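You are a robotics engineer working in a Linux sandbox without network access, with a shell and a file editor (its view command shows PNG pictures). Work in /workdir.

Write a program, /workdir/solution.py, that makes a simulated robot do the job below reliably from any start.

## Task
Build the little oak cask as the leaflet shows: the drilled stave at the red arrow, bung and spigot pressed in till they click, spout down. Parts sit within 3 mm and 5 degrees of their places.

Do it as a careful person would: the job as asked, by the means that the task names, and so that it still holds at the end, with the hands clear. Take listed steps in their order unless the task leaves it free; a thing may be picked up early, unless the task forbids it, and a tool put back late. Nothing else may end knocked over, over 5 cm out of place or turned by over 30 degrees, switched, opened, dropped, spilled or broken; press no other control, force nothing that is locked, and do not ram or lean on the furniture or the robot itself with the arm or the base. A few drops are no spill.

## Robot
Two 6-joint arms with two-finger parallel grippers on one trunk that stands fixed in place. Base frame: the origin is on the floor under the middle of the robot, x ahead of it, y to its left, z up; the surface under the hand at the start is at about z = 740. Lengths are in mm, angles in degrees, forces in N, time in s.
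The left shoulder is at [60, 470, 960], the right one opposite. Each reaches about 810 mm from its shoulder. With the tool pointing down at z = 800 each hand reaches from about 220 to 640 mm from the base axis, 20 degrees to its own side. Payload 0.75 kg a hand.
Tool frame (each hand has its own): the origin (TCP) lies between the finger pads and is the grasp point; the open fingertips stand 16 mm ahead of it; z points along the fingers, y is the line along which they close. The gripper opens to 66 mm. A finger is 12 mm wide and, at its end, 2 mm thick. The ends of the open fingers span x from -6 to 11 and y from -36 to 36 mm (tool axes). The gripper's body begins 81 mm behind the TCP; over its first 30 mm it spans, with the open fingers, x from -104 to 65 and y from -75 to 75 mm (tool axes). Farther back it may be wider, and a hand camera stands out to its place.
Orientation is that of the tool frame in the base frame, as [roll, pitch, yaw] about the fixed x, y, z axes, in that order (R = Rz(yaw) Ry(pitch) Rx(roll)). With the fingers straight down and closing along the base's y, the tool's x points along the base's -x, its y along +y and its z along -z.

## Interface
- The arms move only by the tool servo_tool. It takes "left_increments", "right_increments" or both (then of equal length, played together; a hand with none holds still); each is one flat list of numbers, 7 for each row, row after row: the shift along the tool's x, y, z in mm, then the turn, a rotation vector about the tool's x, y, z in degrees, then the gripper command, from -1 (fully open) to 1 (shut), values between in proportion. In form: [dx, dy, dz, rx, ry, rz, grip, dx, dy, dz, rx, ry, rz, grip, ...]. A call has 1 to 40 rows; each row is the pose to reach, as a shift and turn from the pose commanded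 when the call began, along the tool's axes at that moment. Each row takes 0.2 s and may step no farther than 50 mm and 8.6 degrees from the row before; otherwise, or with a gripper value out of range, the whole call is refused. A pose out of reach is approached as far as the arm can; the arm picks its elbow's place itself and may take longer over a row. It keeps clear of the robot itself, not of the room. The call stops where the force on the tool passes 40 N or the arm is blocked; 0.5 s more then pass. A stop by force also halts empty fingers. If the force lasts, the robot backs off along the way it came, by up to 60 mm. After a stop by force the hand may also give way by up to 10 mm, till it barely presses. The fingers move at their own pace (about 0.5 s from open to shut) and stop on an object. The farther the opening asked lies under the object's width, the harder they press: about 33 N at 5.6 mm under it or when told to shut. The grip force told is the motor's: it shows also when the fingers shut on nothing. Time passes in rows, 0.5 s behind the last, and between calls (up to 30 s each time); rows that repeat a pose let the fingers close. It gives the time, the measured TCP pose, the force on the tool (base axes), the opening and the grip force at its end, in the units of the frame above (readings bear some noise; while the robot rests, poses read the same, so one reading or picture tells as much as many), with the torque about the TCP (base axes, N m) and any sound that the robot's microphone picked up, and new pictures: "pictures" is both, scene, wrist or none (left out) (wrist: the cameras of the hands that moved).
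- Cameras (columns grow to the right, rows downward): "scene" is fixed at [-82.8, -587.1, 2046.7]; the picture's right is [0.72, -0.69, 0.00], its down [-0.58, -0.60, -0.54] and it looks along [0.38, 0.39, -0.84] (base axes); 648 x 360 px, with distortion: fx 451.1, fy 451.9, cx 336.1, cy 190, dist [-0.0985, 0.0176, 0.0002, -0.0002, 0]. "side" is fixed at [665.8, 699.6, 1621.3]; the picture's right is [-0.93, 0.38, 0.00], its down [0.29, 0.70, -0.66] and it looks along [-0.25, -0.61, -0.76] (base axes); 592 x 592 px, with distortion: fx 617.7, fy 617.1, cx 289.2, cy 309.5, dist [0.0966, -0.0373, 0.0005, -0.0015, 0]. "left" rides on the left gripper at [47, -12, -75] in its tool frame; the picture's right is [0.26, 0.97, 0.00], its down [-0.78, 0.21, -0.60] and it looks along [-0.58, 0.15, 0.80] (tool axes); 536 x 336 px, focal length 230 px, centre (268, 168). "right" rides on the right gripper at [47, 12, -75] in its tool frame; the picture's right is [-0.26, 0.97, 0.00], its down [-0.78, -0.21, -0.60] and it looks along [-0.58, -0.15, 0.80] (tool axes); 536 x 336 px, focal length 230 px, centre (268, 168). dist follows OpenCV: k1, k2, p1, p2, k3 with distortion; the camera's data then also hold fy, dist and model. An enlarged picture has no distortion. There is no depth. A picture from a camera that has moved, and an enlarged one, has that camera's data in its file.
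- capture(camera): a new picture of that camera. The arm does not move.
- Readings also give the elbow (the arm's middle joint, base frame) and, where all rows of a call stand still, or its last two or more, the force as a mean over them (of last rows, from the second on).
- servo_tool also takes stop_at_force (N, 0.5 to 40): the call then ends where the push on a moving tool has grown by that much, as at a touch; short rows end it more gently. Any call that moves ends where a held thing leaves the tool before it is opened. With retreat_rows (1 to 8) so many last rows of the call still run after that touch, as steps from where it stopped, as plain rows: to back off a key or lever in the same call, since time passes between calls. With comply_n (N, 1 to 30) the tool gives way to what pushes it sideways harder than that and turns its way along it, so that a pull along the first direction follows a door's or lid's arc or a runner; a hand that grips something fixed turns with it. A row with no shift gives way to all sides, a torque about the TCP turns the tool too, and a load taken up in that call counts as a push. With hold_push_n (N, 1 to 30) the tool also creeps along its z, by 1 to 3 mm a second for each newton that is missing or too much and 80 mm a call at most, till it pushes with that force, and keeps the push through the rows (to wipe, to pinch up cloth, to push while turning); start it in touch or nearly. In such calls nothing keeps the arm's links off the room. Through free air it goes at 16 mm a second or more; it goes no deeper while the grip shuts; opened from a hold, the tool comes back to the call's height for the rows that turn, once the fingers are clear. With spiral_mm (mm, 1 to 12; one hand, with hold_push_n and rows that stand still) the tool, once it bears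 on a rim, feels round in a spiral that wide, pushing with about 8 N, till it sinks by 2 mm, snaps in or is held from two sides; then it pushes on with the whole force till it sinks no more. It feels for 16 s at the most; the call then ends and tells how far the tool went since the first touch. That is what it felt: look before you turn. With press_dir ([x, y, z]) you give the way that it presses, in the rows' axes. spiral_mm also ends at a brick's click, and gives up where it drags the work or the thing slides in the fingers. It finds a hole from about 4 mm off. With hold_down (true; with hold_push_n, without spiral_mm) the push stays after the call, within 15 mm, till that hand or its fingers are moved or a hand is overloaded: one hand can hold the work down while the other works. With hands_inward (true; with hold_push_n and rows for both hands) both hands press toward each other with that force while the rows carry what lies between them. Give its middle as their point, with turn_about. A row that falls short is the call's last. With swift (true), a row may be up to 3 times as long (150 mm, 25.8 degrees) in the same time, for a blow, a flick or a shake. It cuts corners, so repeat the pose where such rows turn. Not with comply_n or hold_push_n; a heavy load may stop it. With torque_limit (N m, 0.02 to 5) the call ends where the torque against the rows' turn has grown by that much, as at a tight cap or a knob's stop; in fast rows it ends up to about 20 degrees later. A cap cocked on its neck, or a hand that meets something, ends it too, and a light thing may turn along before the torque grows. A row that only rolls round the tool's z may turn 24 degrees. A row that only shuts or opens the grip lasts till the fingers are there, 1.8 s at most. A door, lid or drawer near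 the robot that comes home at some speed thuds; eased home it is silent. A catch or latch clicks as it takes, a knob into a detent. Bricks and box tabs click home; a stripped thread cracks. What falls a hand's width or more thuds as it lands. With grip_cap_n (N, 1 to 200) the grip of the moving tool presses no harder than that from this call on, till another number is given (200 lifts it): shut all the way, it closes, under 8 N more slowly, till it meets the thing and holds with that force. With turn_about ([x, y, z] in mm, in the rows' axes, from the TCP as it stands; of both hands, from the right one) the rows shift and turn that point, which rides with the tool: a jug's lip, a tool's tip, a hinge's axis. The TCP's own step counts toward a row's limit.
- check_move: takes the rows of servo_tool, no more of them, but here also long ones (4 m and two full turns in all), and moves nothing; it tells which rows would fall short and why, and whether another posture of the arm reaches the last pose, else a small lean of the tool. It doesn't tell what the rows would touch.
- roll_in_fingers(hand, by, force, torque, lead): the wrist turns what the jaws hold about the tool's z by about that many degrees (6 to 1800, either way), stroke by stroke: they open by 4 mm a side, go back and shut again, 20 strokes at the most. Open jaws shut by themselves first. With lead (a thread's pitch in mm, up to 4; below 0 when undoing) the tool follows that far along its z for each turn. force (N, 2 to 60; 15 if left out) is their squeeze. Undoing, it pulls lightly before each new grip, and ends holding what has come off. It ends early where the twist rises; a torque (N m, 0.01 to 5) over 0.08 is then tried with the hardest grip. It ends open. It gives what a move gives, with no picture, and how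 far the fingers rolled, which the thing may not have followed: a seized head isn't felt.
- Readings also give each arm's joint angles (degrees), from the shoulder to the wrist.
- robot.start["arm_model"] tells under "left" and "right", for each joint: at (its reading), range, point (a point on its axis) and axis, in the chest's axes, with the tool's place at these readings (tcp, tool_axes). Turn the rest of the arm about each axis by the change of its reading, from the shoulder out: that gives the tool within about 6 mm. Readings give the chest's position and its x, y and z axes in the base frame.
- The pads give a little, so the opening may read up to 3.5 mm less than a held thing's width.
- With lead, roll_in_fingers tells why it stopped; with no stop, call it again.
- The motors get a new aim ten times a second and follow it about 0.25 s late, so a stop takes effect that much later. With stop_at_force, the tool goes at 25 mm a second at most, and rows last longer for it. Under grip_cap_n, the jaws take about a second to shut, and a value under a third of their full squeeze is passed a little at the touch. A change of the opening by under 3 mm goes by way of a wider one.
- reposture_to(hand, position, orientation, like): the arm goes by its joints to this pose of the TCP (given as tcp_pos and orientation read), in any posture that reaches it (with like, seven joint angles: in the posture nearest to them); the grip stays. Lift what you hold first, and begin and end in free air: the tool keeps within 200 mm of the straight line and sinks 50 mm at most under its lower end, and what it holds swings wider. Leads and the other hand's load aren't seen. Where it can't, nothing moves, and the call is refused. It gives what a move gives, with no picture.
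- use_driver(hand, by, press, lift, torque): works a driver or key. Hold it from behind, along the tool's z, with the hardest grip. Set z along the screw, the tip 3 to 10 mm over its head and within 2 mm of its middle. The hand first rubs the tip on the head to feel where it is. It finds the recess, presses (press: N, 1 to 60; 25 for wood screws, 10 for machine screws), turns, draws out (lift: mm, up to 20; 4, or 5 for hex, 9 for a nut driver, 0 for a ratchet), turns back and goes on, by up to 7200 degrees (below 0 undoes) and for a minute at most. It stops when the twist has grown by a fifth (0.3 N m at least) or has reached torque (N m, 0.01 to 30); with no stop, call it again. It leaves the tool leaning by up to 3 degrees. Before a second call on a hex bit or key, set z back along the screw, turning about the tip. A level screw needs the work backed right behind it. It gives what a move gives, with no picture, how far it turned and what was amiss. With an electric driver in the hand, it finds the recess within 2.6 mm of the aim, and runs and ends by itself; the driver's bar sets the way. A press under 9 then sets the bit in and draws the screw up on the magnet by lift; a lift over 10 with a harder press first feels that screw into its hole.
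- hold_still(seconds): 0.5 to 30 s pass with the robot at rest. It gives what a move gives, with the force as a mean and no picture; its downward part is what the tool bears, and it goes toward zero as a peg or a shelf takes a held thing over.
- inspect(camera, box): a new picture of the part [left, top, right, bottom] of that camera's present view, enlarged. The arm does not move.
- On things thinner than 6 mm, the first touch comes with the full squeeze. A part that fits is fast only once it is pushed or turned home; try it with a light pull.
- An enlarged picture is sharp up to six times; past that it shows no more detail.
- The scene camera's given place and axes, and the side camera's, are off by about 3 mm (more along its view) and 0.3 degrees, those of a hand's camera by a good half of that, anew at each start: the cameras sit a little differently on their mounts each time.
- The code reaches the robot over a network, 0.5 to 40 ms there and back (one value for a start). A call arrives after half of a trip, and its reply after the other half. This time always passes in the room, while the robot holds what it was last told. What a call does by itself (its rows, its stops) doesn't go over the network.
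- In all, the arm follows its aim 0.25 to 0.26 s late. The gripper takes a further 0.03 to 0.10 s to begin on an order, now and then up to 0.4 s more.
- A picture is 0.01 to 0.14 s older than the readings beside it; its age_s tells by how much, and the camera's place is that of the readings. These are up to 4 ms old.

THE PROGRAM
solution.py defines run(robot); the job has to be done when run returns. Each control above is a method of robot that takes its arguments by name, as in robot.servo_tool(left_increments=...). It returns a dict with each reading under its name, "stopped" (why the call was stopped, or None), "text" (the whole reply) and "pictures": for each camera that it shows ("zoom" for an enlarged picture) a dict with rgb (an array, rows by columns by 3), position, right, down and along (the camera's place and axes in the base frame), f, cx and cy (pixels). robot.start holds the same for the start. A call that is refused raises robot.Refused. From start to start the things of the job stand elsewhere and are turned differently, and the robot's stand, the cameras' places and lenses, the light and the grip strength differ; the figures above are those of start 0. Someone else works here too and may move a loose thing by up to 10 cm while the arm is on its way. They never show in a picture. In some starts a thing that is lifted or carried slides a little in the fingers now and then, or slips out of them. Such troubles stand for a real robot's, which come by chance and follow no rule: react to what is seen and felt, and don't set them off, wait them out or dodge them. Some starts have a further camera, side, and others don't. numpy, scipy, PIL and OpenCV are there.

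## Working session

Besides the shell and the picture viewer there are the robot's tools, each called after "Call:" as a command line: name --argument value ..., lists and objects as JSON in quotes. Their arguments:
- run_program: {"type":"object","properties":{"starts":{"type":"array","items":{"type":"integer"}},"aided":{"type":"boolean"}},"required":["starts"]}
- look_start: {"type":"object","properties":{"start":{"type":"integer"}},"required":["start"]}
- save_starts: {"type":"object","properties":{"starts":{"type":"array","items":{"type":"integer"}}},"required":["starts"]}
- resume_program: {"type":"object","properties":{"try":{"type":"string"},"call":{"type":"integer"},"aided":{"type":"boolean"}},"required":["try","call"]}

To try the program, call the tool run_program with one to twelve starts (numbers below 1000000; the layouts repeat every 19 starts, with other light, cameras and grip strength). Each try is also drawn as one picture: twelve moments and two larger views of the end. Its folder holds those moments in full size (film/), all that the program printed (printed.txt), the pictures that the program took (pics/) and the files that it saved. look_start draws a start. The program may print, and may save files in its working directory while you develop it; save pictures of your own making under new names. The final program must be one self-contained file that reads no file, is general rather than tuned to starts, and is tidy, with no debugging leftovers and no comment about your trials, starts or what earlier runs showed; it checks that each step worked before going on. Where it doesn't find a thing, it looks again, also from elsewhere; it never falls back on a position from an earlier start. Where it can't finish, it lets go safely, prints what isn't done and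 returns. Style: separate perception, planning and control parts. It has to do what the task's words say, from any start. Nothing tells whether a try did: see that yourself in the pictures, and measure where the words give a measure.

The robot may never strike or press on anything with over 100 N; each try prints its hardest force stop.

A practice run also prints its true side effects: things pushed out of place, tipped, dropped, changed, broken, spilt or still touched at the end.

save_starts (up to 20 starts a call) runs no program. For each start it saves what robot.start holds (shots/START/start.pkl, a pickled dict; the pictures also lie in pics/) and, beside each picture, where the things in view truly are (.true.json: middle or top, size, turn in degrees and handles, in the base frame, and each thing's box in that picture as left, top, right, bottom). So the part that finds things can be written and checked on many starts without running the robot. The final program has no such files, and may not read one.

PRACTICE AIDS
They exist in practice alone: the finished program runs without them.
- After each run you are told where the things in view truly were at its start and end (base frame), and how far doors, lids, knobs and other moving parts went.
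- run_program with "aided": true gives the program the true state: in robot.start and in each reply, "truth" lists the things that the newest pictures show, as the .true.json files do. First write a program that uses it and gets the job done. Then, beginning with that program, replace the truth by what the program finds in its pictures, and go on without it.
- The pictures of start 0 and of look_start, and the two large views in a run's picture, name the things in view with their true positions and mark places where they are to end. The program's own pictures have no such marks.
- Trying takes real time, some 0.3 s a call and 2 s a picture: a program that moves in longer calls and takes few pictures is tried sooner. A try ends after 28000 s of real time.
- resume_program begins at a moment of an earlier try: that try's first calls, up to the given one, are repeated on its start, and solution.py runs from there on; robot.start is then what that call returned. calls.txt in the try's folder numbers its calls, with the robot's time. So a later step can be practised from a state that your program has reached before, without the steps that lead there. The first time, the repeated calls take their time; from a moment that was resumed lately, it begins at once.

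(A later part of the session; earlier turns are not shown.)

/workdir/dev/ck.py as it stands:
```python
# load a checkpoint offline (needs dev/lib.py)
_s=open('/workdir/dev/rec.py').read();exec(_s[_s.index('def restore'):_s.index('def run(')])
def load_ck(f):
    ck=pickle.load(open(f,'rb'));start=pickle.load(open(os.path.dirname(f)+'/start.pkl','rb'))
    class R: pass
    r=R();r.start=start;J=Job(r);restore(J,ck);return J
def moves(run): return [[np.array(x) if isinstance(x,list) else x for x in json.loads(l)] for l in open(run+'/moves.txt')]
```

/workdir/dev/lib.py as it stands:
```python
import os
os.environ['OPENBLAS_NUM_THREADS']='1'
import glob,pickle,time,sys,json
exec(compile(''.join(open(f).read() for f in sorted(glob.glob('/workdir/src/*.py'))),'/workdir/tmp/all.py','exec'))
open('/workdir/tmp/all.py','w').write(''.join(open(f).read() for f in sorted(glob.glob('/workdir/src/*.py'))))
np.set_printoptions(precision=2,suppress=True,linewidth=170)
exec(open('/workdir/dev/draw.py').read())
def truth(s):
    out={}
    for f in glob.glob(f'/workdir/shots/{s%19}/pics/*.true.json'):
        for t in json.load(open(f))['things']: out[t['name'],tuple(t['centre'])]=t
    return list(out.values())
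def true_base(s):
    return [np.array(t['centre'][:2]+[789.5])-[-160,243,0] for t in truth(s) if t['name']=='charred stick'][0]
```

```bash
cd /workdir && cat src/h_control.py
```

```text
# ======================================================================================
# Control: moving the soft arms, working the grippers and taking pictures.
# ======================================================================================

FRICTION_LAG = np.array([0.26, 0.75, 0.42, 0.2, 0.17, 0.27])
JOINT_STIFFNESS = np.array([0.85, 2.6, 2.2, 1.1, 0.64, 0.15])  # N m per degree
LEAST_STEP = np.array([0.5, 0.7, 0.7, 0.55, 0.55, 0.6])
SHUT, EMPTY = 0.0, 3.0


class Lag:
    """A Kalman filter, for each joint, of how far its aim has to lead it: for its load and for its friction."""

    def __init__(self):
        self.state = np.c_[np.zeros(6), FRICTION_LAG]
        self.spread = np.array([np.diag([0.3, 0.25 * size]) ** 2 for size in FRICTION_LAG])

    def lead(self, ways):
        return self.state[:, 0] + ways * self.state[:, 1]

    def learn(self, lead, steps):
        """Take in the lead that is left after these steps; only joints that ran at the end tell anything."""
        travel = min(np.abs(steps.sum(0)[:5]).max(), 40)
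        self.spread[:, 0, 0] += 0.05 ** 2 + (travel * np.array([0.001, 0.012, 0.008, 0.012, 0.008, 0.003])) ** 2
        slopes = np.c_[np.ones(6), np.sign(steps[-1])]
        along = (self.spread @ slopes[..., None])[..., 0]
        gain = along / (dot(slopes, along) + 0.17 ** 2)[:, None] * (np.abs(steps[-1]) > 0.4)[:, None]
        self.state += gain * np.clip(lead - dot(slopes, self.state), -1, 1)[:, None]
        self.spread -= gain[:, :, None] * along[:, None, :]


class Setback(Exception):
    """A step didn't work; the work can go on from a new look at things."""


class Lost(Setback):
    def __init__(self, thing, what="isn't where it was"):
        super().__init__(f"the {thing.name} {what}")
        self.thing = thing


class Driver:
    """Plays joint paths as servo rows, leading each joint by the lag that friction gives it."""

    def __init__(self, robot, world):
        self.robot, self.world, self.reply = robot, world, robot.start
        self.aim = dict(world.joints)
        self.lag = {hand: Lag() for hand in HANDS}
        self.opening = {hand: FULL_OPENING for hand in HANDS}
        self.aim_is_known = {hand: False for hand in HANDS}
        self.clicks = 0

    def _listen(self, reply):
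        sounds = reply["text"].partition("heard:")[2].partition("\n")[0]
        self.clicks += sounds.count("snap") + sounds.count("click") - sounds.count("pop")
        return reply

    def _take(self, reply):
        self.reply = self._listen(reply)
        self.world.read(reply)

    def _lose_aim(self, hand):
        self.aim[hand], self.aim_is_known[hand] = self.world.joints[hand], False

    def _check_hold(self):
        for thing in self.world.things:
            if thing.holder and self.opening[thing.holder] == SHUT:
                has_slipped = f"({thing.holder} hand): the held thing left" in (self.reply["stopped"] or "")
                if has_slipped if thing.name in HOOPS else self.world.opening[thing.holder] < EMPTY:
                    self.world.put(thing, thing.pose, doubt(5, 5))
                    raise Lost(thing, "has slipped out")
                if has_slipped:
                    raise Lost(thing, "has slid in the fingers")

    def regain_aim(self, hand):
        """In free air, set the commanded pose to the present one, so that it is known again."""
        if not self.aim_is_known[hand]:
            joints = self.world.joints[hand]
            try:
                self._take(self.robot.reposture_to(hand=hand, position=list(self.reply[hand + "_tcp_pos"]),
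                                                   orientation=list(self.reply[hand + "_orientation"])))
                self.aim[hand], self.aim_is_known[hand] = joints, True
            except self.robot.Refused:
                pass

    def _play(self, hand, aims, most_lag=np.inf):
        """Send commanded postures as rows. Returns whether all of them ran, with no joint left far behind."""
        for part in np.array_split(aims, (len(aims) + 39) // 40):
            rows = inv(forward(hand, self.aim[hand])[0]) @ forward(hand, part)[0]
            grip = np.full(len(rows), 1 - 2 * self.opening[hand] / FULL_OPENING)
            increments = np.c_[rows[:, :3, 3], rotvec(rows), grip].ravel().tolist()
            self._take(self.robot.servo_tool(**{hand + "_increments": increments}))
            self.aim[hand] = part[-1]
            stopped = (self.reply["stopped"] or "commanded pose is now" in self.reply["text"]
                       or np.abs(part[-1] - self.world.joints[hand]).max() > most_lag)
            if stopped:
                self._lose_aim(hand)
            self._check_hold()
            if stopped:
                return False
        return True

    def _in_rows(self, hand, path, leads, pace):
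        """The aims, row by row, for a path: before each leg the aim takes its lead, then it goes pace mm a row."""
        joints = self.world.joints[hand]
        stops = np.c_[np.repeat([joints, *path], 2, 0)[:-1], np.repeat([self.aim[hand] - joints, *leads], 2, 0)[1:]]
        fine = np.vstack([stops[:1], *[np.linspace(a, b, 30)[1:] for a, b in zip(stops, stops[1:])]])
        tools = forward(hand, fine[:, :6])[0]
        mm, degrees = gap(tools[:-1], tools[1:])
        effort = np.max([mm / pace, degrees / min(7.2, pace / 3),
                         (np.abs(np.diff(fine, axis=0)) / np.repeat([11, 0.9], 6)).max(1)], 0)
        done = np.r_[0, np.cumsum(effort + 1e-9)]
        marks = np.linspace(0, done[-1], int(done[-1]) + 2)[1:]
        if pace > 6:
            marks = np.r_[marks[:-1], done[-1] - marks[0] * np.array([0.45, 0.15, 0])]
        rows = np.column_stack([np.interp(marks, done, column) for column in fine.T])
        return rows[:, :6] + rows[:, 6:]

    def follow(self, hand, path, pace=38.0, opening=None, in_touch=False):
        """Lead the readings through these postures. Returns whether the move ran to its end."""
        if opening is not None:
            self.opening[hand] = opening
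        path, lag = np.atleast_2d(path), self.lag[hand]
        steps = np.diff(np.vstack([self.world.joints[hand], path]), axis=0)
        ways = np.clip(steps / np.minimum(0.15, 0.1 * np.abs(steps).max(1, keepdims=True) + 1e-6), -1, 1)
        finished = self._play(hand, self._in_rows(hand, path, lag.lead(ways), pace), np.inf if in_touch else 6)
        if finished and not in_touch:
            lag.learn(self.aim[hand] - self.world.joints[hand], steps)
        return finished

    def grip(self, hand, opening):
        self.opening[hand] = min(opening, FULL_OPENING)
        self._play(hand, np.array([self.aim[hand]] * 3))
        return self.world.opening[hand]

    def force(self, hand):
        return norm(np.array(self.reply[hand + "_force"]))

    def _shift_aim(self, hand, aim, step):
        return self._play(hand, np.linspace(self.aim[hand], aim, int(np.abs(aim - self.aim[hand]).max() / step) + 3)[1:])

    def ease(self, hand):
        """Take the strain off an arm that has pressed on something."""
        self._shift_aim(hand, self.world.joints[hand] + self.lag[hand].lead(0), 1.2)

    def slopes(self, hand, point):
        """How a point that rides with the tool moves with each joint, in m per radian."""
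        tools = self.world.reach(hand, self.world.joints[hand] + 0.01 * np.eye(6))[0]
        return np.degrees(apply(tools @ inv(self.world.tool(hand)), point) - point) / 10

    def give(self, hand, point, force):
        """How many degrees each joint gives under a force at a point that rides with the tool."""
        return self.slopes(hand, point) @ force / JOINT_STIFFNESS

    def lean(self, hand, tool, point, force):
        """Aim beyond a pose by just as much as makes a point of the hand push with this force when it is there."""
        aim = self.world.posture(hand, tool) + self.give(hand, point, force)
        ways = np.clip((aim - self.world.joints[hand]) / 0.15, -1, 1)
        return self._shift_aim(hand, aim + self.lag[hand].lead(ways), 0.55)

    def outlook(self, camera):
        """A stand-in view that tells where things would appear in the camera's picture."""
        return self.world.view(camera, self.robot.start["pictures"][camera])

    def picture(self, camera, around=None):
        """A new view; with points to look around, an enlarged one of their surroundings."""
        if around is None:
            return self.world.view(camera, self._listen(self.robot.capture(camera=camera))["pictures"][camera])
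        whole = self.outlook(camera)
        pixels = whole.project(around)
        low, high = pixels.min(0), pixels.max(0)
        half = whole.size / 2 * np.clip(((high - low + 8) / whole.size).max(), 1 / 6, 1)
        middle = np.clip((low + high) / 2, half, whole.size - half)
        frame_box = np.r_[middle - half, middle + half].astype(int).tolist()
        return self.world.view(camera, self._listen(self.robot.inspect(camera=camera, box=frame_box))["pictures"]["zoom"])


class Mover(Driver):
    """Moves that keep clear of what the world knows."""

    def __init__(self, robot, planner):
        super().__init__(robot, planner.world)
        self.planner = planner

    def go(self, hand, joints, opening=None):
        """Travel to a posture; if need be, first get out of a tight spot and have the other arm make way."""
        widest = None if opening is None else max(opening, self.world.opening[hand])
        route = self.planner.route(hand, joints, widest)
        for make_way in (self._get_clear, self._send_other_home):
            if route is None and make_way(hand):
                route = self.planner.route(hand, joints, widest)
        if route is None:
            raise Setback(f"no way for the {hand} arm")
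        self.travel(hand, route, opening)

    def make_way(self, hand):
        self._get_clear(hand)
        self._send_other_home(hand)

    def _get_clear(self, hand):
        way = self.planner.way_out(hand)
        return way is not None and self.back_off(hand, way)

    def _send_other_home(self, hand):
        other = OTHER[hand]
        route = None if self.world.held_by(other) or self.is_parked(other) else self.planner.route(other, REST[other])
        if route is not None:
            self.travel(other, route)
        return route is not None

    def travel(self, hand, route, opening=None):
        if not self.follow(hand, route, opening=opening):
            raise Setback(f"the {hand} arm was stopped on its way")
        if not self.aim_is_known[hand]:
            self.regain_aim(hand)
            self.follow(hand, route[-1])

    def go_to(self, hand, tool, opening=None):
        joints = self.world.posture(hand, tool)
        if room_to_move(joints) < -3:
            raise Setback(f"a pose is out of the {hand} arm's reach")
        self.go(hand, joints, opening)

    def is_parked(self, hand):
        return np.abs(self.world.joints[hand] - REST[hand]).max() < 2

    def park(self, hand):
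        if not self.is_parked(hand):
            self.go(hand, REST[hand])

    def make_room(self, hand, *tools):
        """Park the other arm if it would be near this one at any of these poses."""
        joints = self.world.posture(hand, np.array(tools))
        if self.planner.arm_clearance(hand, joints, self.planner.other_arm(hand), FULL_OPENING).min() < FAR:
            self.park(OTHER[hand])

    def slide(self, hand, *tools, pace=12.0, **options):
        """Lead the tool straight through these poses."""
        path = self.planner.line(hand, tools)
        if path is None:
            raise Setback(f"the {hand} arm can't follow a line")
        if not self.follow(hand, path, pace, **options):
            raise Setback(f"the {hand} hand was stopped")

    def back_off(self, hand, way):
        """Draw the hand away along a vector, as far as the arm can follow it."""
        for share in (1, 0.6, 0.3):
            path = self.planner.line(hand, [pose(share * way) @ self.world.tool(hand)])
            if path is not None:
                return self.follow(hand, path, 10, in_touch=True)
        return False

    def land(self, hand, start, tool):
        """Come to a pose from about a start, with every joint running: one that is to move just a little sticks."""
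        world = self.world
        first, goal = world.posture(hand, np.array([start, tool]))
        ways = np.where(np.abs(goal - first) > 0.15, np.sign(goal - first), list(itertools.product((1, -1), repeat=6)))
        firsts = goal - ways * np.maximum(np.abs(goal - first), LEAST_STEP)
        points = np.vstack([FINGERTIPS, *[apply(inv(world.tool(hand)) @ thing.pose, thing.shape.corners)
                                          for thing in world.held_by(hand)]])
        stray = norm(apply(world.reach(hand, firsts)[0], points) - apply(start, points)).max(1)
        if not self.follow(hand, [firsts[stray.argmin()], goal], 4.5):
            raise Setback(f"the {hand} hand was stopped")
```

```bash
cd /workdir && for s in 12 31 50 69; do echo == $s; grep -E "PRINT|STATE|READY| take |scoop|shove|drag|lay_down|heard|END| grip |_shut" runs/029_start$s/log.txt | cut -c1-260 | tail -22; done; cat tmp/g12.py
```

```text
== 12
  44   86.2    10  STATE stave@[151. 278. -36.] 21.75160528133396 G(left,w38,o56,c1.6,f-1,p[ 8. -2. 16.],y[-0.05 -1.   -0.01],z[-0.99  0.05  0.13])
  44   86.2    10  take stave@[151. 278. -36.] G(left,w38,o56,c1.6,f-1,p[ 8. -2. 16.],y[-0.05 -1.   -0.01],z[-0.99  0.05  0.13])
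  51  100.9    10   grip left 0.0 -> 35.9 F [-1.9, 0.9, 1.7]
  53  102.8    10  READY G(left,w37,o66,c0.0,f-1,p[15.  1. 20.],y[-0.06 -1.   -0.  ],z[-0.99  0.06  0.14])
  53  102.8    10  lay_down stave@[149. 279. -11.] .
  56  114.7    11   grip left 49.9 -> 50.3 F [-2.0, -0.4, 1.9]
  63  127.6    12  STATE stave@[179. 184. -35.] 52.058279328762445 G(left,w36,o55,c2.4,f-1,p[ 5.  3. 67.],y[ 0.3  -0.95 -0.05],z[-0.95 -0.29 -0.14])
  63  127.6    12  take stave@[179. 184. -35.] G(left,w36,o55,c2.4,f-1,p[ 5.  3. 67.],y[ 0.3  -0.95 -0.05],z[-0.95 -0.29 -0.14])
  69  139.1    13   _scoop G(left,w36,o55,c2.4,f-1,p[ 5.  3. 67.],y[ 0.3  -0.95 -0.05],z[-0.95 -0.29 -0.14]) .
  71  141.5    13    grip left 49.0 -> 48.0 F [-7.9, 1.7, 8.8]
  72  142.7    13    grip left 44.0 -> 43.3 F [-6.4, 2.5, 8.3]
  73  144.0    13    grip left 39.0 -> 38.8 F [0.9, 1.2, 7.4]
  74  145.3    13   grip left 0.0 -> 13.2 F [0.4, 0.3, 6.9]
  76  147.4    14  READY G(left,w15,o66,c0.0,f-1,p[ 9. 14. 68.],y[ 0.33 -0.94  0.05],z[0.22 0.13 0.97])
  78  152.7    15  READY G(left,w15,o66,c0.0,f-1,p[-2. 15. 67.],y[1.   0.09 0.01],z[ 0.09 -0.99 -0.11])
  78  152.7    15  END 342 MB 166 s {'capture': (25, 25), 'reposture_to': (2, 1), 'servo_tool': (43, 115), 'inspect': (8, 8)} 2 2 {'OPENBLAS_NUM_THREADS': '1', 'OMP_NUM_THREADS': '1'}
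== 31
  43   91.0    14  STATE stave@[150. 277. -36.] 21.60835670686069 G(left,w38,o58,c1.2,f-1,p[12.  0. 15.],y[-0.1  -0.99  0.12],z[-0.96  0.13  0.24])
  43   91.0    14  take stave@[150. 277. -36.] G(left,w38,o58,c1.2,f-1,p[12.  0. 15.],y[-0.1  -0.99  0.12],z[-0.96  0.13  0.24])
  50  106.2    15   grip left 0.0 -> 36.4 F [-2.6, 1.3, 2.2]
  52  108.0    15  READY G(left,w38,o66,c0.0,f-1,p[14.  1. 14.],y[-0.16 -0.99  0.06],z[-0.95  0.17  0.25])
  52  108.0    15  lay_down stave@[153. 276. -15.] .
  55  116.2    15   grip left 50.3 -> 50.2 F [-2.0, -0.9, -0.8]
  62  131.0    16  STATE stave@[179. 184. -36.] 52.19661226666344 G(left,w36,o55,c2.5,f-1,p[ 4.  4. 63.],y[ 0.33 -0.94 -0.04],z[-0.94 -0.33 -0.01])
  62  131.0    16  take stave@[179. 184. -36.] G(left,w36,o55,c2.5,f-1,p[ 4.  4. 63.],y[ 0.33 -0.94 -0.04],z[-0.94 -0.33 -0.01])
  68  143.4    17   _scoop G(left,w36,o55,c2.5,f-1,p[ 4.  4. 63.],y[ 0.33 -0.94 -0.04],z[-0.94 -0.33 -0.01]) .
  70  145.8    17    grip left 49.0 -> 48.3 F [-7.4, 2.3, 10.2]
  71  147.1    17    grip left 44.0 -> 43.5 F [-7.8, 3.9, 11.6]
  72  148.4    17    grip left 39.0 -> 38.7 F [-4.2, 2.2, 9.7]
  73  149.8    17   grip left 0.0 -> 21.5 F [-5.4, 2.9, 12.7]
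  76  154.0    18  READY G(left,w14,o66,c0.0,f-1,p[-3. 20. 64.],y[0.99 0.14 0.  ],z[ 0.14 -0.99  0.01])
  78  159.8    18  READY G(left,w14,o66,c0.0,f-1,p[-3. 20. 64.],y[ 0.99  0.14 -0.  ],z[ 0.14 -0.99  0.01])
  78  159.8    18  END 320 MB 172 s {'capture': (25, 25), 'reposture_to': (2, 1), 'servo_tool': (43, 118), 'inspect': (8, 7)} 2 2 {'OPENBLAS_NUM_THREADS': '1', 'OMP_NUM_THREADS': '1'}
== 50
 178  403.5    74  PRINT Setback: no way.
 185  420.8    75  STATE stave@[189.  64. -44.] -81.34305503225487 None
 185  420.8    77  PRINT Setback: no way.
 191  429.6    78  STATE stave@[193.  49. -48.] 99.24435553711741 None
 191  429.6    78  PRINT Setback: no way.
 197  446.5    79  STATE stave@[191.  48. -46.] 98.74929466061528 None
 197  446.5    79  PRINT Setback: no way.
 203  454.7    80  STATE stave@[192.  49. -46.] 99.07892955274298 None
 203  454.7    81  PRINT Setback: no way.
 209  462.3    81  STATE stave@[192.  50. -44.] 99.43914720713035 None
 209  462.3    82  PRINT Setback: no way.
 215  475.1    83  STATE stave@[192.  50. -44.] 99.08341620660048 None
 215  475.1    84  PRINT Setback: no way.
 221  488.3    85  STATE stave@[192.  51. -39.] 98.10477945844403 None
 221  488.3    87  shove stave@[192.  51. -39.] T(left,p[  2. -14. 165.],s[ -3.  19. -33.],z[ 0.68 -0.3  -0.67])
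 224  497.5    87   grip left 0.0 -> 0.1 F [-4.3, 0.9, 2.9]
 237  520.0    89  STATE stave@[ 35. 190.  47.] -61.77261983213767 G(left,w15,o33,c0.0,f135,p[ 0.  0. 30.],y[-1. -0. -0.],z[ 0.    0.87 -0.5 ])
 237  520.0    89  take stave@[ 35. 190.  47.] G(left,w15,o33,c0.0,f135,p[ 0.  0. 30.],y[-1. -0. -0.],z[ 0.    0.87 -0.5 ])
 243  528.8    89   grip left 0.0 -> 13.1 F [-9.1, 3.3, 3.8]
 245  530.7    89  READY G(left,w15,o66,c0.0,f-1,p[ 1. -0. 31.],y[-1.   -0.03  0.01],z[-0.03  0.88 -0.47])
 247  535.4    89  READY G(left,w15,o66,c0.0,f-1,p[ 1. -0. 31.],y[-1.   -0.03  0.01],z[-0.03  0.88 -0.47])
 247  535.4    89  END 346 MB 529 s {'capture': (76, 69), 'reposture_to': (3, 2), 'servo_tool': (127, 339), 'inspect': (41, 25)} 2 2 {'OPENBLAS_NUM_THREADS': '1', 'OMP_NUM_THREADS': '1'}
== 69
  43  100.0    15  STATE stave@[151. 279. -36.] 21.52517619608272 G(left,w38,o57,c1.6,f-1,p[ 7. -1.  6.],y[-0.14 -0.99 -0.06],z[-0.98  0.13  0.16])
  43  100.0    15  take stave@[151. 279. -36.] G(left,w38,o57,c1.6,f-1,p[ 7. -1.  6.],y[-0.14 -0.99 -0.06],z[-0.98  0.13  0.16])
  49  111.7    15   _scoop G(left,w38,o57,c1.6,f-1,p[ 7. -1.  6.],y[-0.14 -0.99 -0.06],z[-0.98  0.13  0.16]) .
  51  114.0    15    grip left 50.6 -> 50.7 F [3.9, -0.5, 6.4]
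  52  115.1    15    grip left 45.6 -> 45.3 F [-3.1, 1.7, 4.6]
  53  116.4    15    grip left 40.6 -> 40.3 F [1.1, 0.4, 7.1]
  54  117.8    15   grip left 0.0 -> 34.7 F [3.6, -0.6, 7.8]
  57  121.6    15  READY G(left,w36,o66,c0.0,f-1,p[6. 2. 4.],y[-0.17 -0.98 -0.05],z[-0.98  0.16  0.15])
  57  121.6    15  lay_down stave@[143. 284.   4.] .
  60  130.2    15   grip left 48.8 -> 49.0 F [1.2, 1.0, 1.8]
  67  143.3    17  STATE stave@[180. 185. -36.] 52.039049619315016 G(left,w36,o50,c2.4,f-1,p[ 4.  2. 69.],y[ 0.21 -0.97 -0.12],z[-0.98 -0.2  -0.09])
  67  143.3    17  take stave@[180. 185. -36.] G(left,w36,o50,c2.4,f-1,p[ 4.  2. 69.],y[ 0.21 -0.97 -0.12],z[-0.98 -0.2  -0.09])
  73  154.8    17   _scoop G(left,w36,o50,c2.4,f-1,p[ 4.  2. 69.],y[ 0.21 -0.97 -0.12],z[-0.98 -0.2  -0.09]) .
  75  157.4    17    grip left 44.0 -> 42.8 F [0.9, 1.9, 8.6]
  76  158.8    17    grip left 39.0 -> 38.2 F [-1.6, 2.0, 8.2]
  77  160.1    17   grip left 0.0 -> 12.6 F [-1.9, 2.0, 8.7]
  79  162.1    18  READY G(left,w14,o66,c0.0,f-1,p[-3. 19. 72.],y[0.99 0.16 0.01],z[ 0.16 -0.97 -0.16])
  81  168.5    19  READY G(left,w14,o66,c0.0,f-1,p[-2. 21. 70.],y[0.99 0.11 0.01],z[ 0.11 -0.99 -0.1 ])
  81  168.5    19  END 296 MB 185 s {'capture': (25, 26), 'reposture_to': (2, 1), 'servo_tool': (46, 128), 'inspect': (8, 7)} 2 2 {'OPENBLAS_NUM_THREADS': '1', 'OMP_NUM_THREADS': '1'}
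exec(open('dev/lib.py').read());exec(open('dev/ck.py').read())
def state(run,ck,v):
    J=load_ck(f'runs/{run}/ck{ck:04d}.pkl');w=J.world
    T=load_view(f'runs/{run}/v{v:03d}.pkl').d['things'];kit=[p for n,p,h in T if n=='kit'][0]
    t=min([t for t in w.named('stave') if not t.seated],key=lambda t:norm(apply(inv(w.kit.pose),t.centre)[:2]-[180,184]))
    p=min([inv(kit)@p for n,p,h in T if n=='stave'],key=lambda p:norm(apply(p,STAVE.centre)[:2]-[180,184]))
    w.put(t,w.kit.pose@p,doubt(1,1));return J,t
def bites(poses):
    # how far each pad reaches past the outer corner, inward and outward
    c=apply(poses,[4,0,11.]);h=np.clip(c[:,2],0,149)
    corner,edge=(stave_radius(h)[:,None]*heading(17.4)-SLOT_RADIUS*X).T[:2]
    out=[]
    for way in (1,-1):
        s=(np.sign(way*poses[:,1,1])*edge-c[:,1])/poses[:,1,1]
        p=apply(poses@pose(np.outer(s,Y)),box(-1,8.8,0,0,-5,15.5))[...,0]
        out.append(corner-p.min(1))
    return np.array(out).T
if __name__=='__main__':
    J,t=state('028_start69',619,311);w=J.world;G=J.grips
    p=w.on_kit(t.pose);print(p,apply(p,np.array([-14*Z,150*Z])),w.on_kit(w.named('leaflet')[0].pose),w.kit.pose[:3,3])
    print('lowest',apply(p,STAVE.corners)[:,2].min())
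    poses,widths,spans,costs,fam=KINDS['stave'].first_grips
    tools=t.pose@poses;live=np.flatnonzero(tools[:,2,2]<.3)
    st=G.strain_at('left',tools[live],pose(30*Z)@tools[live]);live,st=live[np.isfinite(st)],st[np.isfinite(st)];print(len(poses),len(live))
    room=J.planner.room([t]);fl=hand_clearance(tools[live],widths[live],room[:1]);fo=hand_clearance(tools[live],spans[live]+7,room[:1]);fi=hand_clearance(tools[live],spans[live]+7,room[1:])
    ok=(fl>0)&(fi>.8);print(ok.sum())
    live,st,fl,fo,fi=[a[ok] for a in (live,st,fl,fo,fi)];B=bites(poses[live])
    for k in np.argsort(costs[live]+st)[:40]:
        i=live[k];print(f'c{costs[i]:.1f} st{st[k]:.1f} f{fam[i]} w{widths[i]:.0f} shut{fl[k]:.1f} open{fo[k]:.1f} firm{fi[k]:.1f} bite{B[k].round(1)} p{apply(poses[i],PAD).round()} y{poses[i][:3,1]} z{poses[i][:3,2]} slant{angle(tools[i][:3,2],-Z):.0f} yz{tools[i][2,1]:.2f}')
```

```bash
cd /workdir && cat src/c_kit.py && sed -n 1,75p src/b_arm.py
```

```text
# ======================================================================================
# The shapes of the kit and of the robot.
# ======================================================================================

# The kit's own frame has its origin in the middle of the base, just under the slots' chamfers.
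BASE_TOP, MAT_LEVEL, TABLE_LEVEL, TABLE_EDGE = 0.7, -39.3, -49.3, -239.7
SLOT_RADIUS, TAP_SLOT = 52.6, 180
STAVE_HEIGHT, TENON_LENGTH, STAVE_INSIDE = 150, 14, -7.1
STAVE_STEPS = ((62.8, 0, 17), (60.2, 17, 73), (57.6, 73, 123.3), (55, 123.3, 150))
TAP_HOLE = np.array([7.6, 0, 54.6])
RACK_SLOTS = np.array([[x, 244.5 + 54 * k, -21.8] for x in (-69.9, 35.2) for k in range(-2, 3)])
STICK_HOLDER, SPIGOT_REST = np.array([-160, 243, -36.0]), np.array([-134.4, 0, -10.1])


def kit_shapes():
    """The kit as the cameras see it; the base, racks and holders alone; the mat and the table alone."""
    slot = rectangle(3.75, 9.25, 0) + SLOT_RADIUS * X
    marks = [(apply(turn(36 * k * Z), slot), Z) for k in range(10)]
    marks += [(circle(9.4, 0, 16), Z), (np.array([[-62, 0, 0], [-72, 9.5, 0], [-72, -9.5, 0]]), Z),
              (rectangle(154.2, 409.7, MAT_LEVEL) - 45.5 * X, Z), (circle(8.8, -17.8, 16) + [-160, 187.1, 0], Z)]
    solids = [lathe([(71.9, 0), (71.9, -19.8)], 20, 9), box(-79.6, 79.6, -79.6, 79.6, MAT_LEVEL, -19.8),
              box(-180, -140, 165.2, 265, MAT_LEVEL, -17.8), box(-159.3, -135.5, -11.8, 11.8, MAT_LEVEL, -17.8)]
    solids += [box(x - 17.9, x + 17.9, 109.4, 378.9, MAT_LEVEL, -21.8) for x in set(RACK_SLOTS[:, 0])]
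    marks += [(rectangle(4, 9.7, 0) + slot, Z) for slot in RACK_SLOTS]
    marks += [(np.array([[TABLE_EDGE, y, TABLE_LEVEL] for y in (-440, 440)]), np.array([Z, -Z]))]
    blocks = [box(-199.7, 108.7, -409.7, 409.7, TABLE_LEVEL, MAT_LEVEL),
              box(TABLE_EDGE, 600, -900, 900, TABLE_LEVEL - 40, TABLE_LEVEL)]
    return Shape(solids, marks, blocks, 4), Shape(blocks=solids), Shape(blocks=blocks)


def leaflet_shape():
    """An A3 sheet that leans back on its stand; the origin is the middle of its lower edge."""
    sheet = apply(turn(30 * Y), box(0, 2, -210, 210, 0, 297))
    stand = np.vstack([apply(turn(30 * Y), box(4, 5, -190, 190, 10, 200)), box(10, 190, -200, 200, 0, 1)])
    return Shape([sheet], blocks=[stand], spacing=10)


def tap_hole_marks():
    return [(apply(pose([x, 0, TAP_HOLE[2]], rot(90 * Y)), circle(radius, 0, 14)), np.sign(x) * X)
            for x, radius in ((STAVE_INSIDE, 5.5), (TAP_HOLE[0], 5.1), (TAP_HOLE[0], 9.5))]


def stave_shape(marks=()):
    """x points out of the cask and z up; the origin is in the shoulder, over the tenon."""
    solids = [box(-3.5, 3.5, -9, 9, -TENON_LENGTH, 0)]
    for radius, low, high in STAVE_STEPS:
        section = np.vstack([radius * heading(np.linspace(-17.4, 17.4, 7)) - SLOT_RADIUS * X,
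                             [[STAVE_INSIDE, -14.2, 0], [STAVE_INSIDE, 14.2, 0]]])
        solids.append(np.vstack([section + low * Z, section + high * Z]))
    middle = np.array([[0, y, z] for y in (-7, 7) for z in (10, 35, 80, 110, 140)])
    return Shape(solids, marks, bulk=[np.vstack(solids[1:]), solids[0]],
                 patches=[(middle + STAVE_INSIDE * X, -X, -0.5), (middle + 5 * X, X, 0.3)])


def stick_shape():
    """The origin is in the foot; the top end has no grooves."""
    return Shape([lathe([(8.6, 0), (8.6, 120)], 20)], spacing=2.5,
                 patches=[(circle(8.6, z, 6), circle(1, 0, 6), -0.4) for z in range(25, 120, 20)])


def hoop_shape(radius, height, wall=2.1):
    """The origin is in the middle of the lower rim."""
    pieces = [np.array([r * heading(15.0 * (k + j)) + z * Z for r in (radius - wall + 0.5, radius - 0.1)
                        for j in (0, 1) for z in (0, height)]) for k in range(24)]
    outward = circle(1, 0, 60, 3)
    rims = [(circle(radius, height, 60), Z), (circle(radius - wall, height, 60), Z),
            (circle(radius, 0, 60), outward), (circle(radius - wall, 0, 60), -outward)]
    return Shape(marks=rims, blocks=pieces, spacing=7, bulk=[np.vstack(pieces[k:k + 2]) for k in range(0, 24, 2)])


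def lid_shape():
    """The origin is in the underside of the rim."""
    return Shape([lathe([(43, -8), (43, 0)], 32), lathe([(55.2, 0), (55.2, 7.3)], 40),
                  lathe([(20, 7.3), (20, 23)])], [(circle(8.9, 23, 16), Z)], patches=[(circle(42, 7.3, 12), Z, 0.4)])


def bung_shape():
    """The origin is in the underside of the head."""
    return Shape([lathe([(6.9, -15), (8.5, -12.2), (8.5, 0)], 20),
                  lathe([(13.9, 0), (13.9, 11.7), (12.2, 14.1)])], spacing=2,
                 patches=[(circle(6, 14.1, 4), Z, -0.3), (circle(13.9, 6, 8), circle(1, 0, 8), -0.3),
                          (circle(8.5, -9, 8), circle(1, 0, 8), 0.3)])


def spigot_shape():
    """The plug points along x from the origin; the spout points down."""
    body, handle = (-39.3, 0, -7.6, 7.6, -7.6, 7.6), (-32.2, -6.8, -2.8, 2.8, 13.3, 21.9)
    round_parts = [apply(turn(90 * Y), lathe([(4.8, 0), (4.8, 9.8), (3.6, 13.2)], 16)),
                   lathe([(4.9, -7.4), (3.85, -24)], 16) - 30.7 * X, lathe([(3.3, 7), (3.3, 14)], 16) - 19.6 * X]
    return Shape([rounded_box(1.3, *body), rounded_box(1, *handle), *round_parts], spacing=2,
                 bulk=[box(*body), box(*handle), *round_parts[:2]])


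def finger_solid(side, *sections):
    """A piece of a finger in the tool's frame, from cross-sections (z, least x, most x, least y, most y)."""
    return np.array([(x, side * y, z) for z, x0, x1, y0, y1 in sections for x in (x0, x1) for y in (y0, y1)])


def finger_shape(side):
    tip, knuckle = (15.5, -1, 8.8, 0, 1.8), (-42, -22.5, 26, 3.5, 26)
    return Shape(blocks=[finger_solid(side, tip, (0, -6.8, 13.4, 0, 8.3), knuckle),
                         finger_solid(side, knuckle, (-56, -28, 30, 4.5, 30), (-81, -18, 22, 4, 40))])


def open_fingers_shape():
    """The edges by which a hand's camera finds its own place on the hand."""
    def both(*sections):
        return [finger_solid(side, *sections) + side * FULL_OPENING / 2 * Y for side in (1, -1)]

    knuckle, window = (-40, -11, 22.3, 0, 17), np.array([[4.5, 0, -5.1], [14.1, 0, -40], [-2.2, 0, -40]])
    return Shape(both((15.5, -1, 8.8, 0, 1.8), knuckle),
                 [(window + side * FULL_OPENING / 2 * Y, -side * Y) for side in (1, -1)],
                 both(knuckle, (-52, -14, 31, 0, 23), (-81, -14, 31, 0, 36)), 1.5)


FULL_OPENING = 66.0
PAD, FINGERTIPS = np.array([2.5, 0, 6]), box(-1, 8.8, -1.8, 1.8, 15.5, 15.5)
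KIT, FIXTURES, FLOOR = kit_shapes()
MAT = Shape(blocks=[FLOOR.solids[0].corners])
WALLS = Shape(blocks=[box(-900, 600, -760, -715, -100, 1000), box(545, 600, -760, 900, -100, 1000)])
LEAFLET, OPEN_FINGERS = leaflet_shape(), open_fingers_shape()
STAVE, TAP_STAVE, STICK = stave_shape(), stave_shape(tap_hole_marks()), stick_shape()
TAP_HOLE_ONLY = Shape(marks=tap_hole_marks(), blocks=[box(-6, 6, -9, 9, 45, 64)])
HOOPS = {"iron hoop": hoop_shape(62.8, 20), "steel hoop": hoop_shape(60.3, 16), "brass hoop": hoop_shape(57.8, 16)}
LID, BUNG, SPIGOT = lid_shape(), bung_shape(), spigot_shape()
# What is left of a part without the end that goes into a hole.
CORES = {STAVE: Shape(blocks=[STAVE.bulk[0].corners]), STICK: Shape(blocks=[lathe([(8.6, 21), (8.6, 120)])]),
         BUNG: Shape(blocks=[BUNG.solids[1].corners]), SPIGOT: Shape(blocks=[SPIGOT.bulk[0].corners])}
FINGERS = {side: finger_shape(side) for side in (1, -1)}
RAIL = np.vstack([box(-19, 22, -76, 76, -110, -77), box(-36, 30, -15, 15, -110, -77)])
BRACKET = np.array([[x, y, z] for y in (-24, 24) for x, z in ((-30, -110), (-104, -91), (-117, -120), (-108, -145), (-30, -145))])
PALM = Shape(blocks=[RAIL, box(-30, 32, -40, 40, -150, -110), BRACKET,
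                     box(30, 63, -24, 24, -95, -65), box(-30, 30, -32, 32, -225, -150)])
LIMB = Shape(blocks=[box(-32, 32, -32, 32, -20, 320)])
STAND = Body("stand", Shape(blocks=[box(-300, 170, -600, 600, 770, 835), box(0, 120, 410, 530, 835, 1000),
                                    box(0, 120, -530, -410, 835, 1000)]), np.eye(4))


# ======================================================================================
# Kinematics. Six joints: waist, shoulder, elbow, forearm roll, wrist pitch, tool roll.
# ======================================================================================

HANDS = ("left", "right")
OTHER = {"left": "right", "right": "left"}
SHOULDER = {"left": np.array([60.0, 470, 960]), "right": np.array([60.0, -470, 960])}
UPPER_ARM, FOREARM, HAND_LENGTH = np.array([59.55, 0, 300]), 300.0, 199.8
JOINT_LOW = np.array([-170, -98, 22, -168, 9, -168])
JOINT_HIGH = np.array([170, 70, 172, 168, 105, 168])
CAMERA_MOUNT = {"left": pose([47, -12, -75], rot([-31.15, -23.98, 72.46])),
                "right": pose([47, 12, -75], rot([-25.68, -33.38, 100.81]))}

# The ways in which an arm differs from its readings, and how large each usually is.
OFFSET, PLAY, SHIFT, LEAN, LENGTH, SAG = (slice(0, 6), slice(6, 12), slice(12, 15),
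                                          slice(15, 17), slice(17, 20), slice(20, 23))
ARM_ERROR_SIZE = np.array([1.2, 1.2, 1.2, 3, 3, 3] + [0.2, 0.1, 0.1, 0.25, 0.2, 0.3] + [4] * 3
                          + [0.3] * 2 + [1.5] * 3 + [0.6] * 3)


def spin(axis, degrees):
    """Rotation matrices about a coordinate axis, one for each angle."""
    radians = np.radians(degrees)
    i, j = (axis + 1) % 3, (axis + 2) % 3
    matrices = np.zeros(np.shape(radians) + (3, 3))
    matrices[..., axis, axis] = 1
    matrices[..., i, i] = matrices[..., j, j] = np.cos(radians)
    matrices[..., j, i] = np.sin(radians)
    matrices[..., i, j] = -np.sin(radians)
    return matrices


def forward(hand, joints, errors=np.zeros(len(ARM_ERROR_SIZE))):
    """The tool's pose and the elbow's place, for any number of postures or sets of errors."""
    q = joints + errors[..., OFFSET] + errors[..., PLAY]
    upper = np.sin(np.radians(q[..., 1] + 11))
    fore = np.sin(np.radians(q[..., 1] + q[..., 2]))
    tool = (fore * np.cos(np.radians(q[..., 4])) + np.cos(np.radians(q[..., 1] + q[..., 2]))
            * np.sin(np.radians(q[..., 4])) * np.cos(np.radians(q[..., 3])))
    sag = errors[..., SAG] * np.stack([0.6 * upper + 0.4 * fore, fore, tool], -1)
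    lean, stretch = errors[..., LEAN], 1 + errors[..., LENGTH] / 300
    axes = (spin(0, lean[..., 0]) @ spin(1, lean[..., 1]) @ spin(2, q[..., 0])
            @ spin(1, q[..., 1] + sag[..., 0]))
    elbow = SHOULDER[hand] + errors[..., SHIFT] + axes @ UPPER_ARM * stretch[..., :1]
    axes = axes @ spin(1, q[..., 2] + sag[..., 1] - 90)
    wrist = elbow + axes[..., 0] * FOREARM * stretch[..., 1:2]
    axes = axes @ spin(0, q[..., 3]) @ spin(1, q[..., 4] + sag[..., 2] * np.cos(np.radians(q[..., 3])))
    axes = axes @ spin(0, q[..., 5]) @ spin(1, 90)
    return pose(wrist + axes[..., 2] * HAND_LENGTH * stretch[..., 2:], axes), elbow


def backward(hand, tool):
    """The postures whose readings are these poses; the arm is straight where it falls short."""
    reach = tool[..., :3, 3] - HAND_LENGTH * tool[..., :3, 2] - SHOULDER[hand]
    span, upper = norm(reach), norm(UPPER_ARM)
    crook = np.degrees(np.arctan2(UPPER_ARM[0], UPPER_ARM[2]))

    def corner(a, b, opposite):
        return np.degrees(np.arccos(np.clip((a * a + b * b - opposite ** 2) / (2 * a * b), -1, 1)))

    waist = np.degrees(np.arctan2(reach[..., 1], reach[..., 0]))
    shoulder = np.degrees(np.arccos(reach[..., 2] / span)) - corner(upper, span, FOREARM) - crook
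    elbow = 180 - corner(upper, FOREARM, span) + crook
    rest = spin(1, 90 - shoulder - elbow) @ spin(2, -waist) @ tool[..., :3, :3] @ spin(1, -90)
    wrist = np.degrees([np.arctan2(rest[..., 1, 0], -rest[..., 2, 0]),
                        np.arccos(np.clip(rest[..., 0, 0], -1, 1)),
                        np.arctan2(rest[..., 0, 1], rest[..., 0, 2])])
    return np.stack([waist, shoulder, elbow, *wrist], -1)


def room_to_move(joints):
    """How many degrees the tightest joint has left; negative for a posture that can't be."""
    return np.minimum(joints - JOINT_LOW, JOINT_HIGH - joints).min(-1)
```

```bash
cd /workdir && grep -E "PRINT|STATE|READY| take |scoop|shove|drag|lay_down|heard|END| grip |_shut" runs/029_start50/log.txt | cut -c1-240 | head -50; sed -n 1,60p dev/ck.py; cat dev/mk.sh
```

```text
  43   95.7    15  STATE stave@[151. 279. -36.] 21.51768548813213 G(left,w38,o52,c1.6,f-1,p[ 5. -1. 11.],y[ 0.07  0.99 -0.11],z[-0.97  0.1   0.22])
  43   95.7    15  take stave@[151. 279. -36.] G(left,w38,o52,c1.6,f-1,p[ 5. -1. 11.],y[ 0.07  0.99 -0.11],z[-0.97  0.1   0.22])
  49  112.1    15   grip left 0.0 -> 35.2 F [3.7, -0.6, 2.2]
  52  115.8    15  READY G(left,w37,o66,c0.0,f-1,p[ 3. -0. 11.],y[ 0.1   0.99 -0.05],z[-0.97  0.11  0.22])
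  52  115.8    16  lay_down stave@[143. 278.  -1.] .
  55  124.9    16   grip left 48.4 -> 48.3 F [-0.1, 0.2, 2.1]
  63  143.8    18  STATE stave@[179. 185. -35.] 52.49635670140363 G(left,w36,o50,c2.4,f-1,p[ 4.  2. 69.],y[ 0.21 -0.97 -0.12],z[-0.98 -0.2  -0.09])
  63  143.8    18  take stave@[179. 185. -35.] G(left,w36,o50,c2.4,f-1,p[ 4.  2. 69.],y[ 0.21 -0.97 -0.12],z[-0.98 -0.2  -0.09])
  68  155.0    19   _scoop G(left,w36,o50,c2.4,f-1,p[ 4.  2. 69.],y[ 0.21 -0.97 -0.12],z[-0.98 -0.2  -0.09]) .
  70  157.5    19    grip left 44.0 -> 43.0 F [-1.0, 2.4, 8.3]
  71  158.6    19    grip left 39.0 -> 38.0 F [-0.7, 2.2, 7.7]
  72  159.9    19   grip left 0.0 -> 9.5 F [-1.3, 1.6, 7.0]
  73  161.2    19  PRINT Setback: the stave has slipped out.
  94  205.7    23  STATE stave@[199. 163. -46.] 62.037758276384274 None
  94  205.7    32  shove stave@[199. 163. -46.] T(left,p[ -4.  10. 168.],s[  4.  -0. -60.],z[ 0.69 -0.72  0.04])
  97  224.5    32   grip left 0.0 -> 0.0 F [6.7, -2.5, -3.3]
 108  242.5    33  STATE stave@[196. 154. -43.] 63.42646812705698 None
 108  242.5    46  shove stave@[196. 154. -43.] T(left,p[ -2.   3. 164.],s[  0.  20. -45.],z[ 0.8  -0.59  0.14])
 111  261.2    46   grip left 0.0 -> 0.0 F [10.7, -3.8, -3.1]
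 124  279.0    47  STATE stave@[188. 128. -41.] 80.29599759190882 None
 124  279.0    62  shove stave@[188. 128. -41.] T(left,p[ -0.   3. 168.],s[ -3.  18. -48.],z[ 0.86 -0.47 -0.21])
 127  300.6    62   grip left 0.0 -> 0.1 F [2.4, -1.1, 1.1]
 140  321.6    63  STATE stave@[191.  94. -47.] 95.3082918922068 None
 140  321.6    67  shove stave@[191.  94. -47.] T(left,p[ -3.  -6. 161.],s[  2.  22. -48.],z[ 0.68 -0.46 -0.57])
 143  334.0    67   grip left 0.0 -> 0.1 F [2.5, -0.7, 1.9]
 156  352.6    69  STATE stave@[191.  62. -48.] -81.32967487167095 None
 156  352.6    69  PRINT Setback: no way.
 162  365.0    70  STATE stave@[193.  60. -51.] -81.35297208491255 None
 162  365.0    70  PRINT Setback: no way.
 166  373.4    71  STATE stave@[191.  49. -45.] 98.93517890323517 None
 166  373.4    71  PRINT Setback: no way.
 172  389.9    72  STATE stave@[192.  50. -43.] 99.02626387319096 None
 172  389.9    73  PRINT Setback: no way.
 178  403.5    74  STATE stave@[192.  52. -43.] 98.77372109204836 None
 178  403.5    74  PRINT Setback: no way.
 185  420.8    75  STATE stave@[189.  64. -44.] -81.34305503225487 None
 185  420.8    77  PRINT Setback: no way.
 191  429.6    78  STATE stave@[193.  49. -48.] 99.24435553711741 None
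 191  429.6    78  PRINT Setback: no way.
 197  446.5    79  STATE stave@[191.  48. -46.] 98.74929466061528 None
 197  446.5    79  PRINT Setback: no way.
 203  454.7    80  STATE stave@[192.  49. -46.] 99.07892955274298 None
 203  454.7    81  PRINT Setback: no way.
 209  462.3    81  STATE stave@[192.  50. -44.] 99.43914720713035 None
 209  462.3    82  PRINT Setback: no way.
 215  475.1    83  STATE stave@[192.  50. -44.] 99.08341620660048 None
 215  475.1    84  PRINT Setback: no way.
 221  488.3    85  STATE stave@[192.  51. -39.] 98.10477945844403 None
 221  488.3    87  shove stave@[192.  51. -39.] T(left,p[  2. -14. 165.],s[ -3.  19. -33.],z[ 0.68 -0.3  -0.67])
 224  497.5    87   grip left 0.0 -> 0.1 F [-4.3, 0.9, 2.9]
# load a checkpoint offline (needs dev/lib.py)
_s=open('/workdir/dev/rec.py').read();exec(_s[_s.index('def restore'):_s.index('def run(')])
def load_ck(f):
    ck=pickle.load(open(f,'rb'));start=pickle.load(open(os.path.dirname(f)+'/start.pkl','rb'))
    class R: pass
    r=R();r.start=start;J=Job(r);restore(J,ck);return J
def moves(run): return [[np.array(x) if isinstance(x,list) else x for x in json.loads(l)] for l in open(run+'/moves.txt')]
#!/bin/bash
cd /workdir; echo "${1:-{\}}" > dev/cfg.json; cat src/*.py dev/rec.py > solution.py; python -c "import ast;ast.parse(open('solution.py').read())"; cat dev/cfg.json
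```

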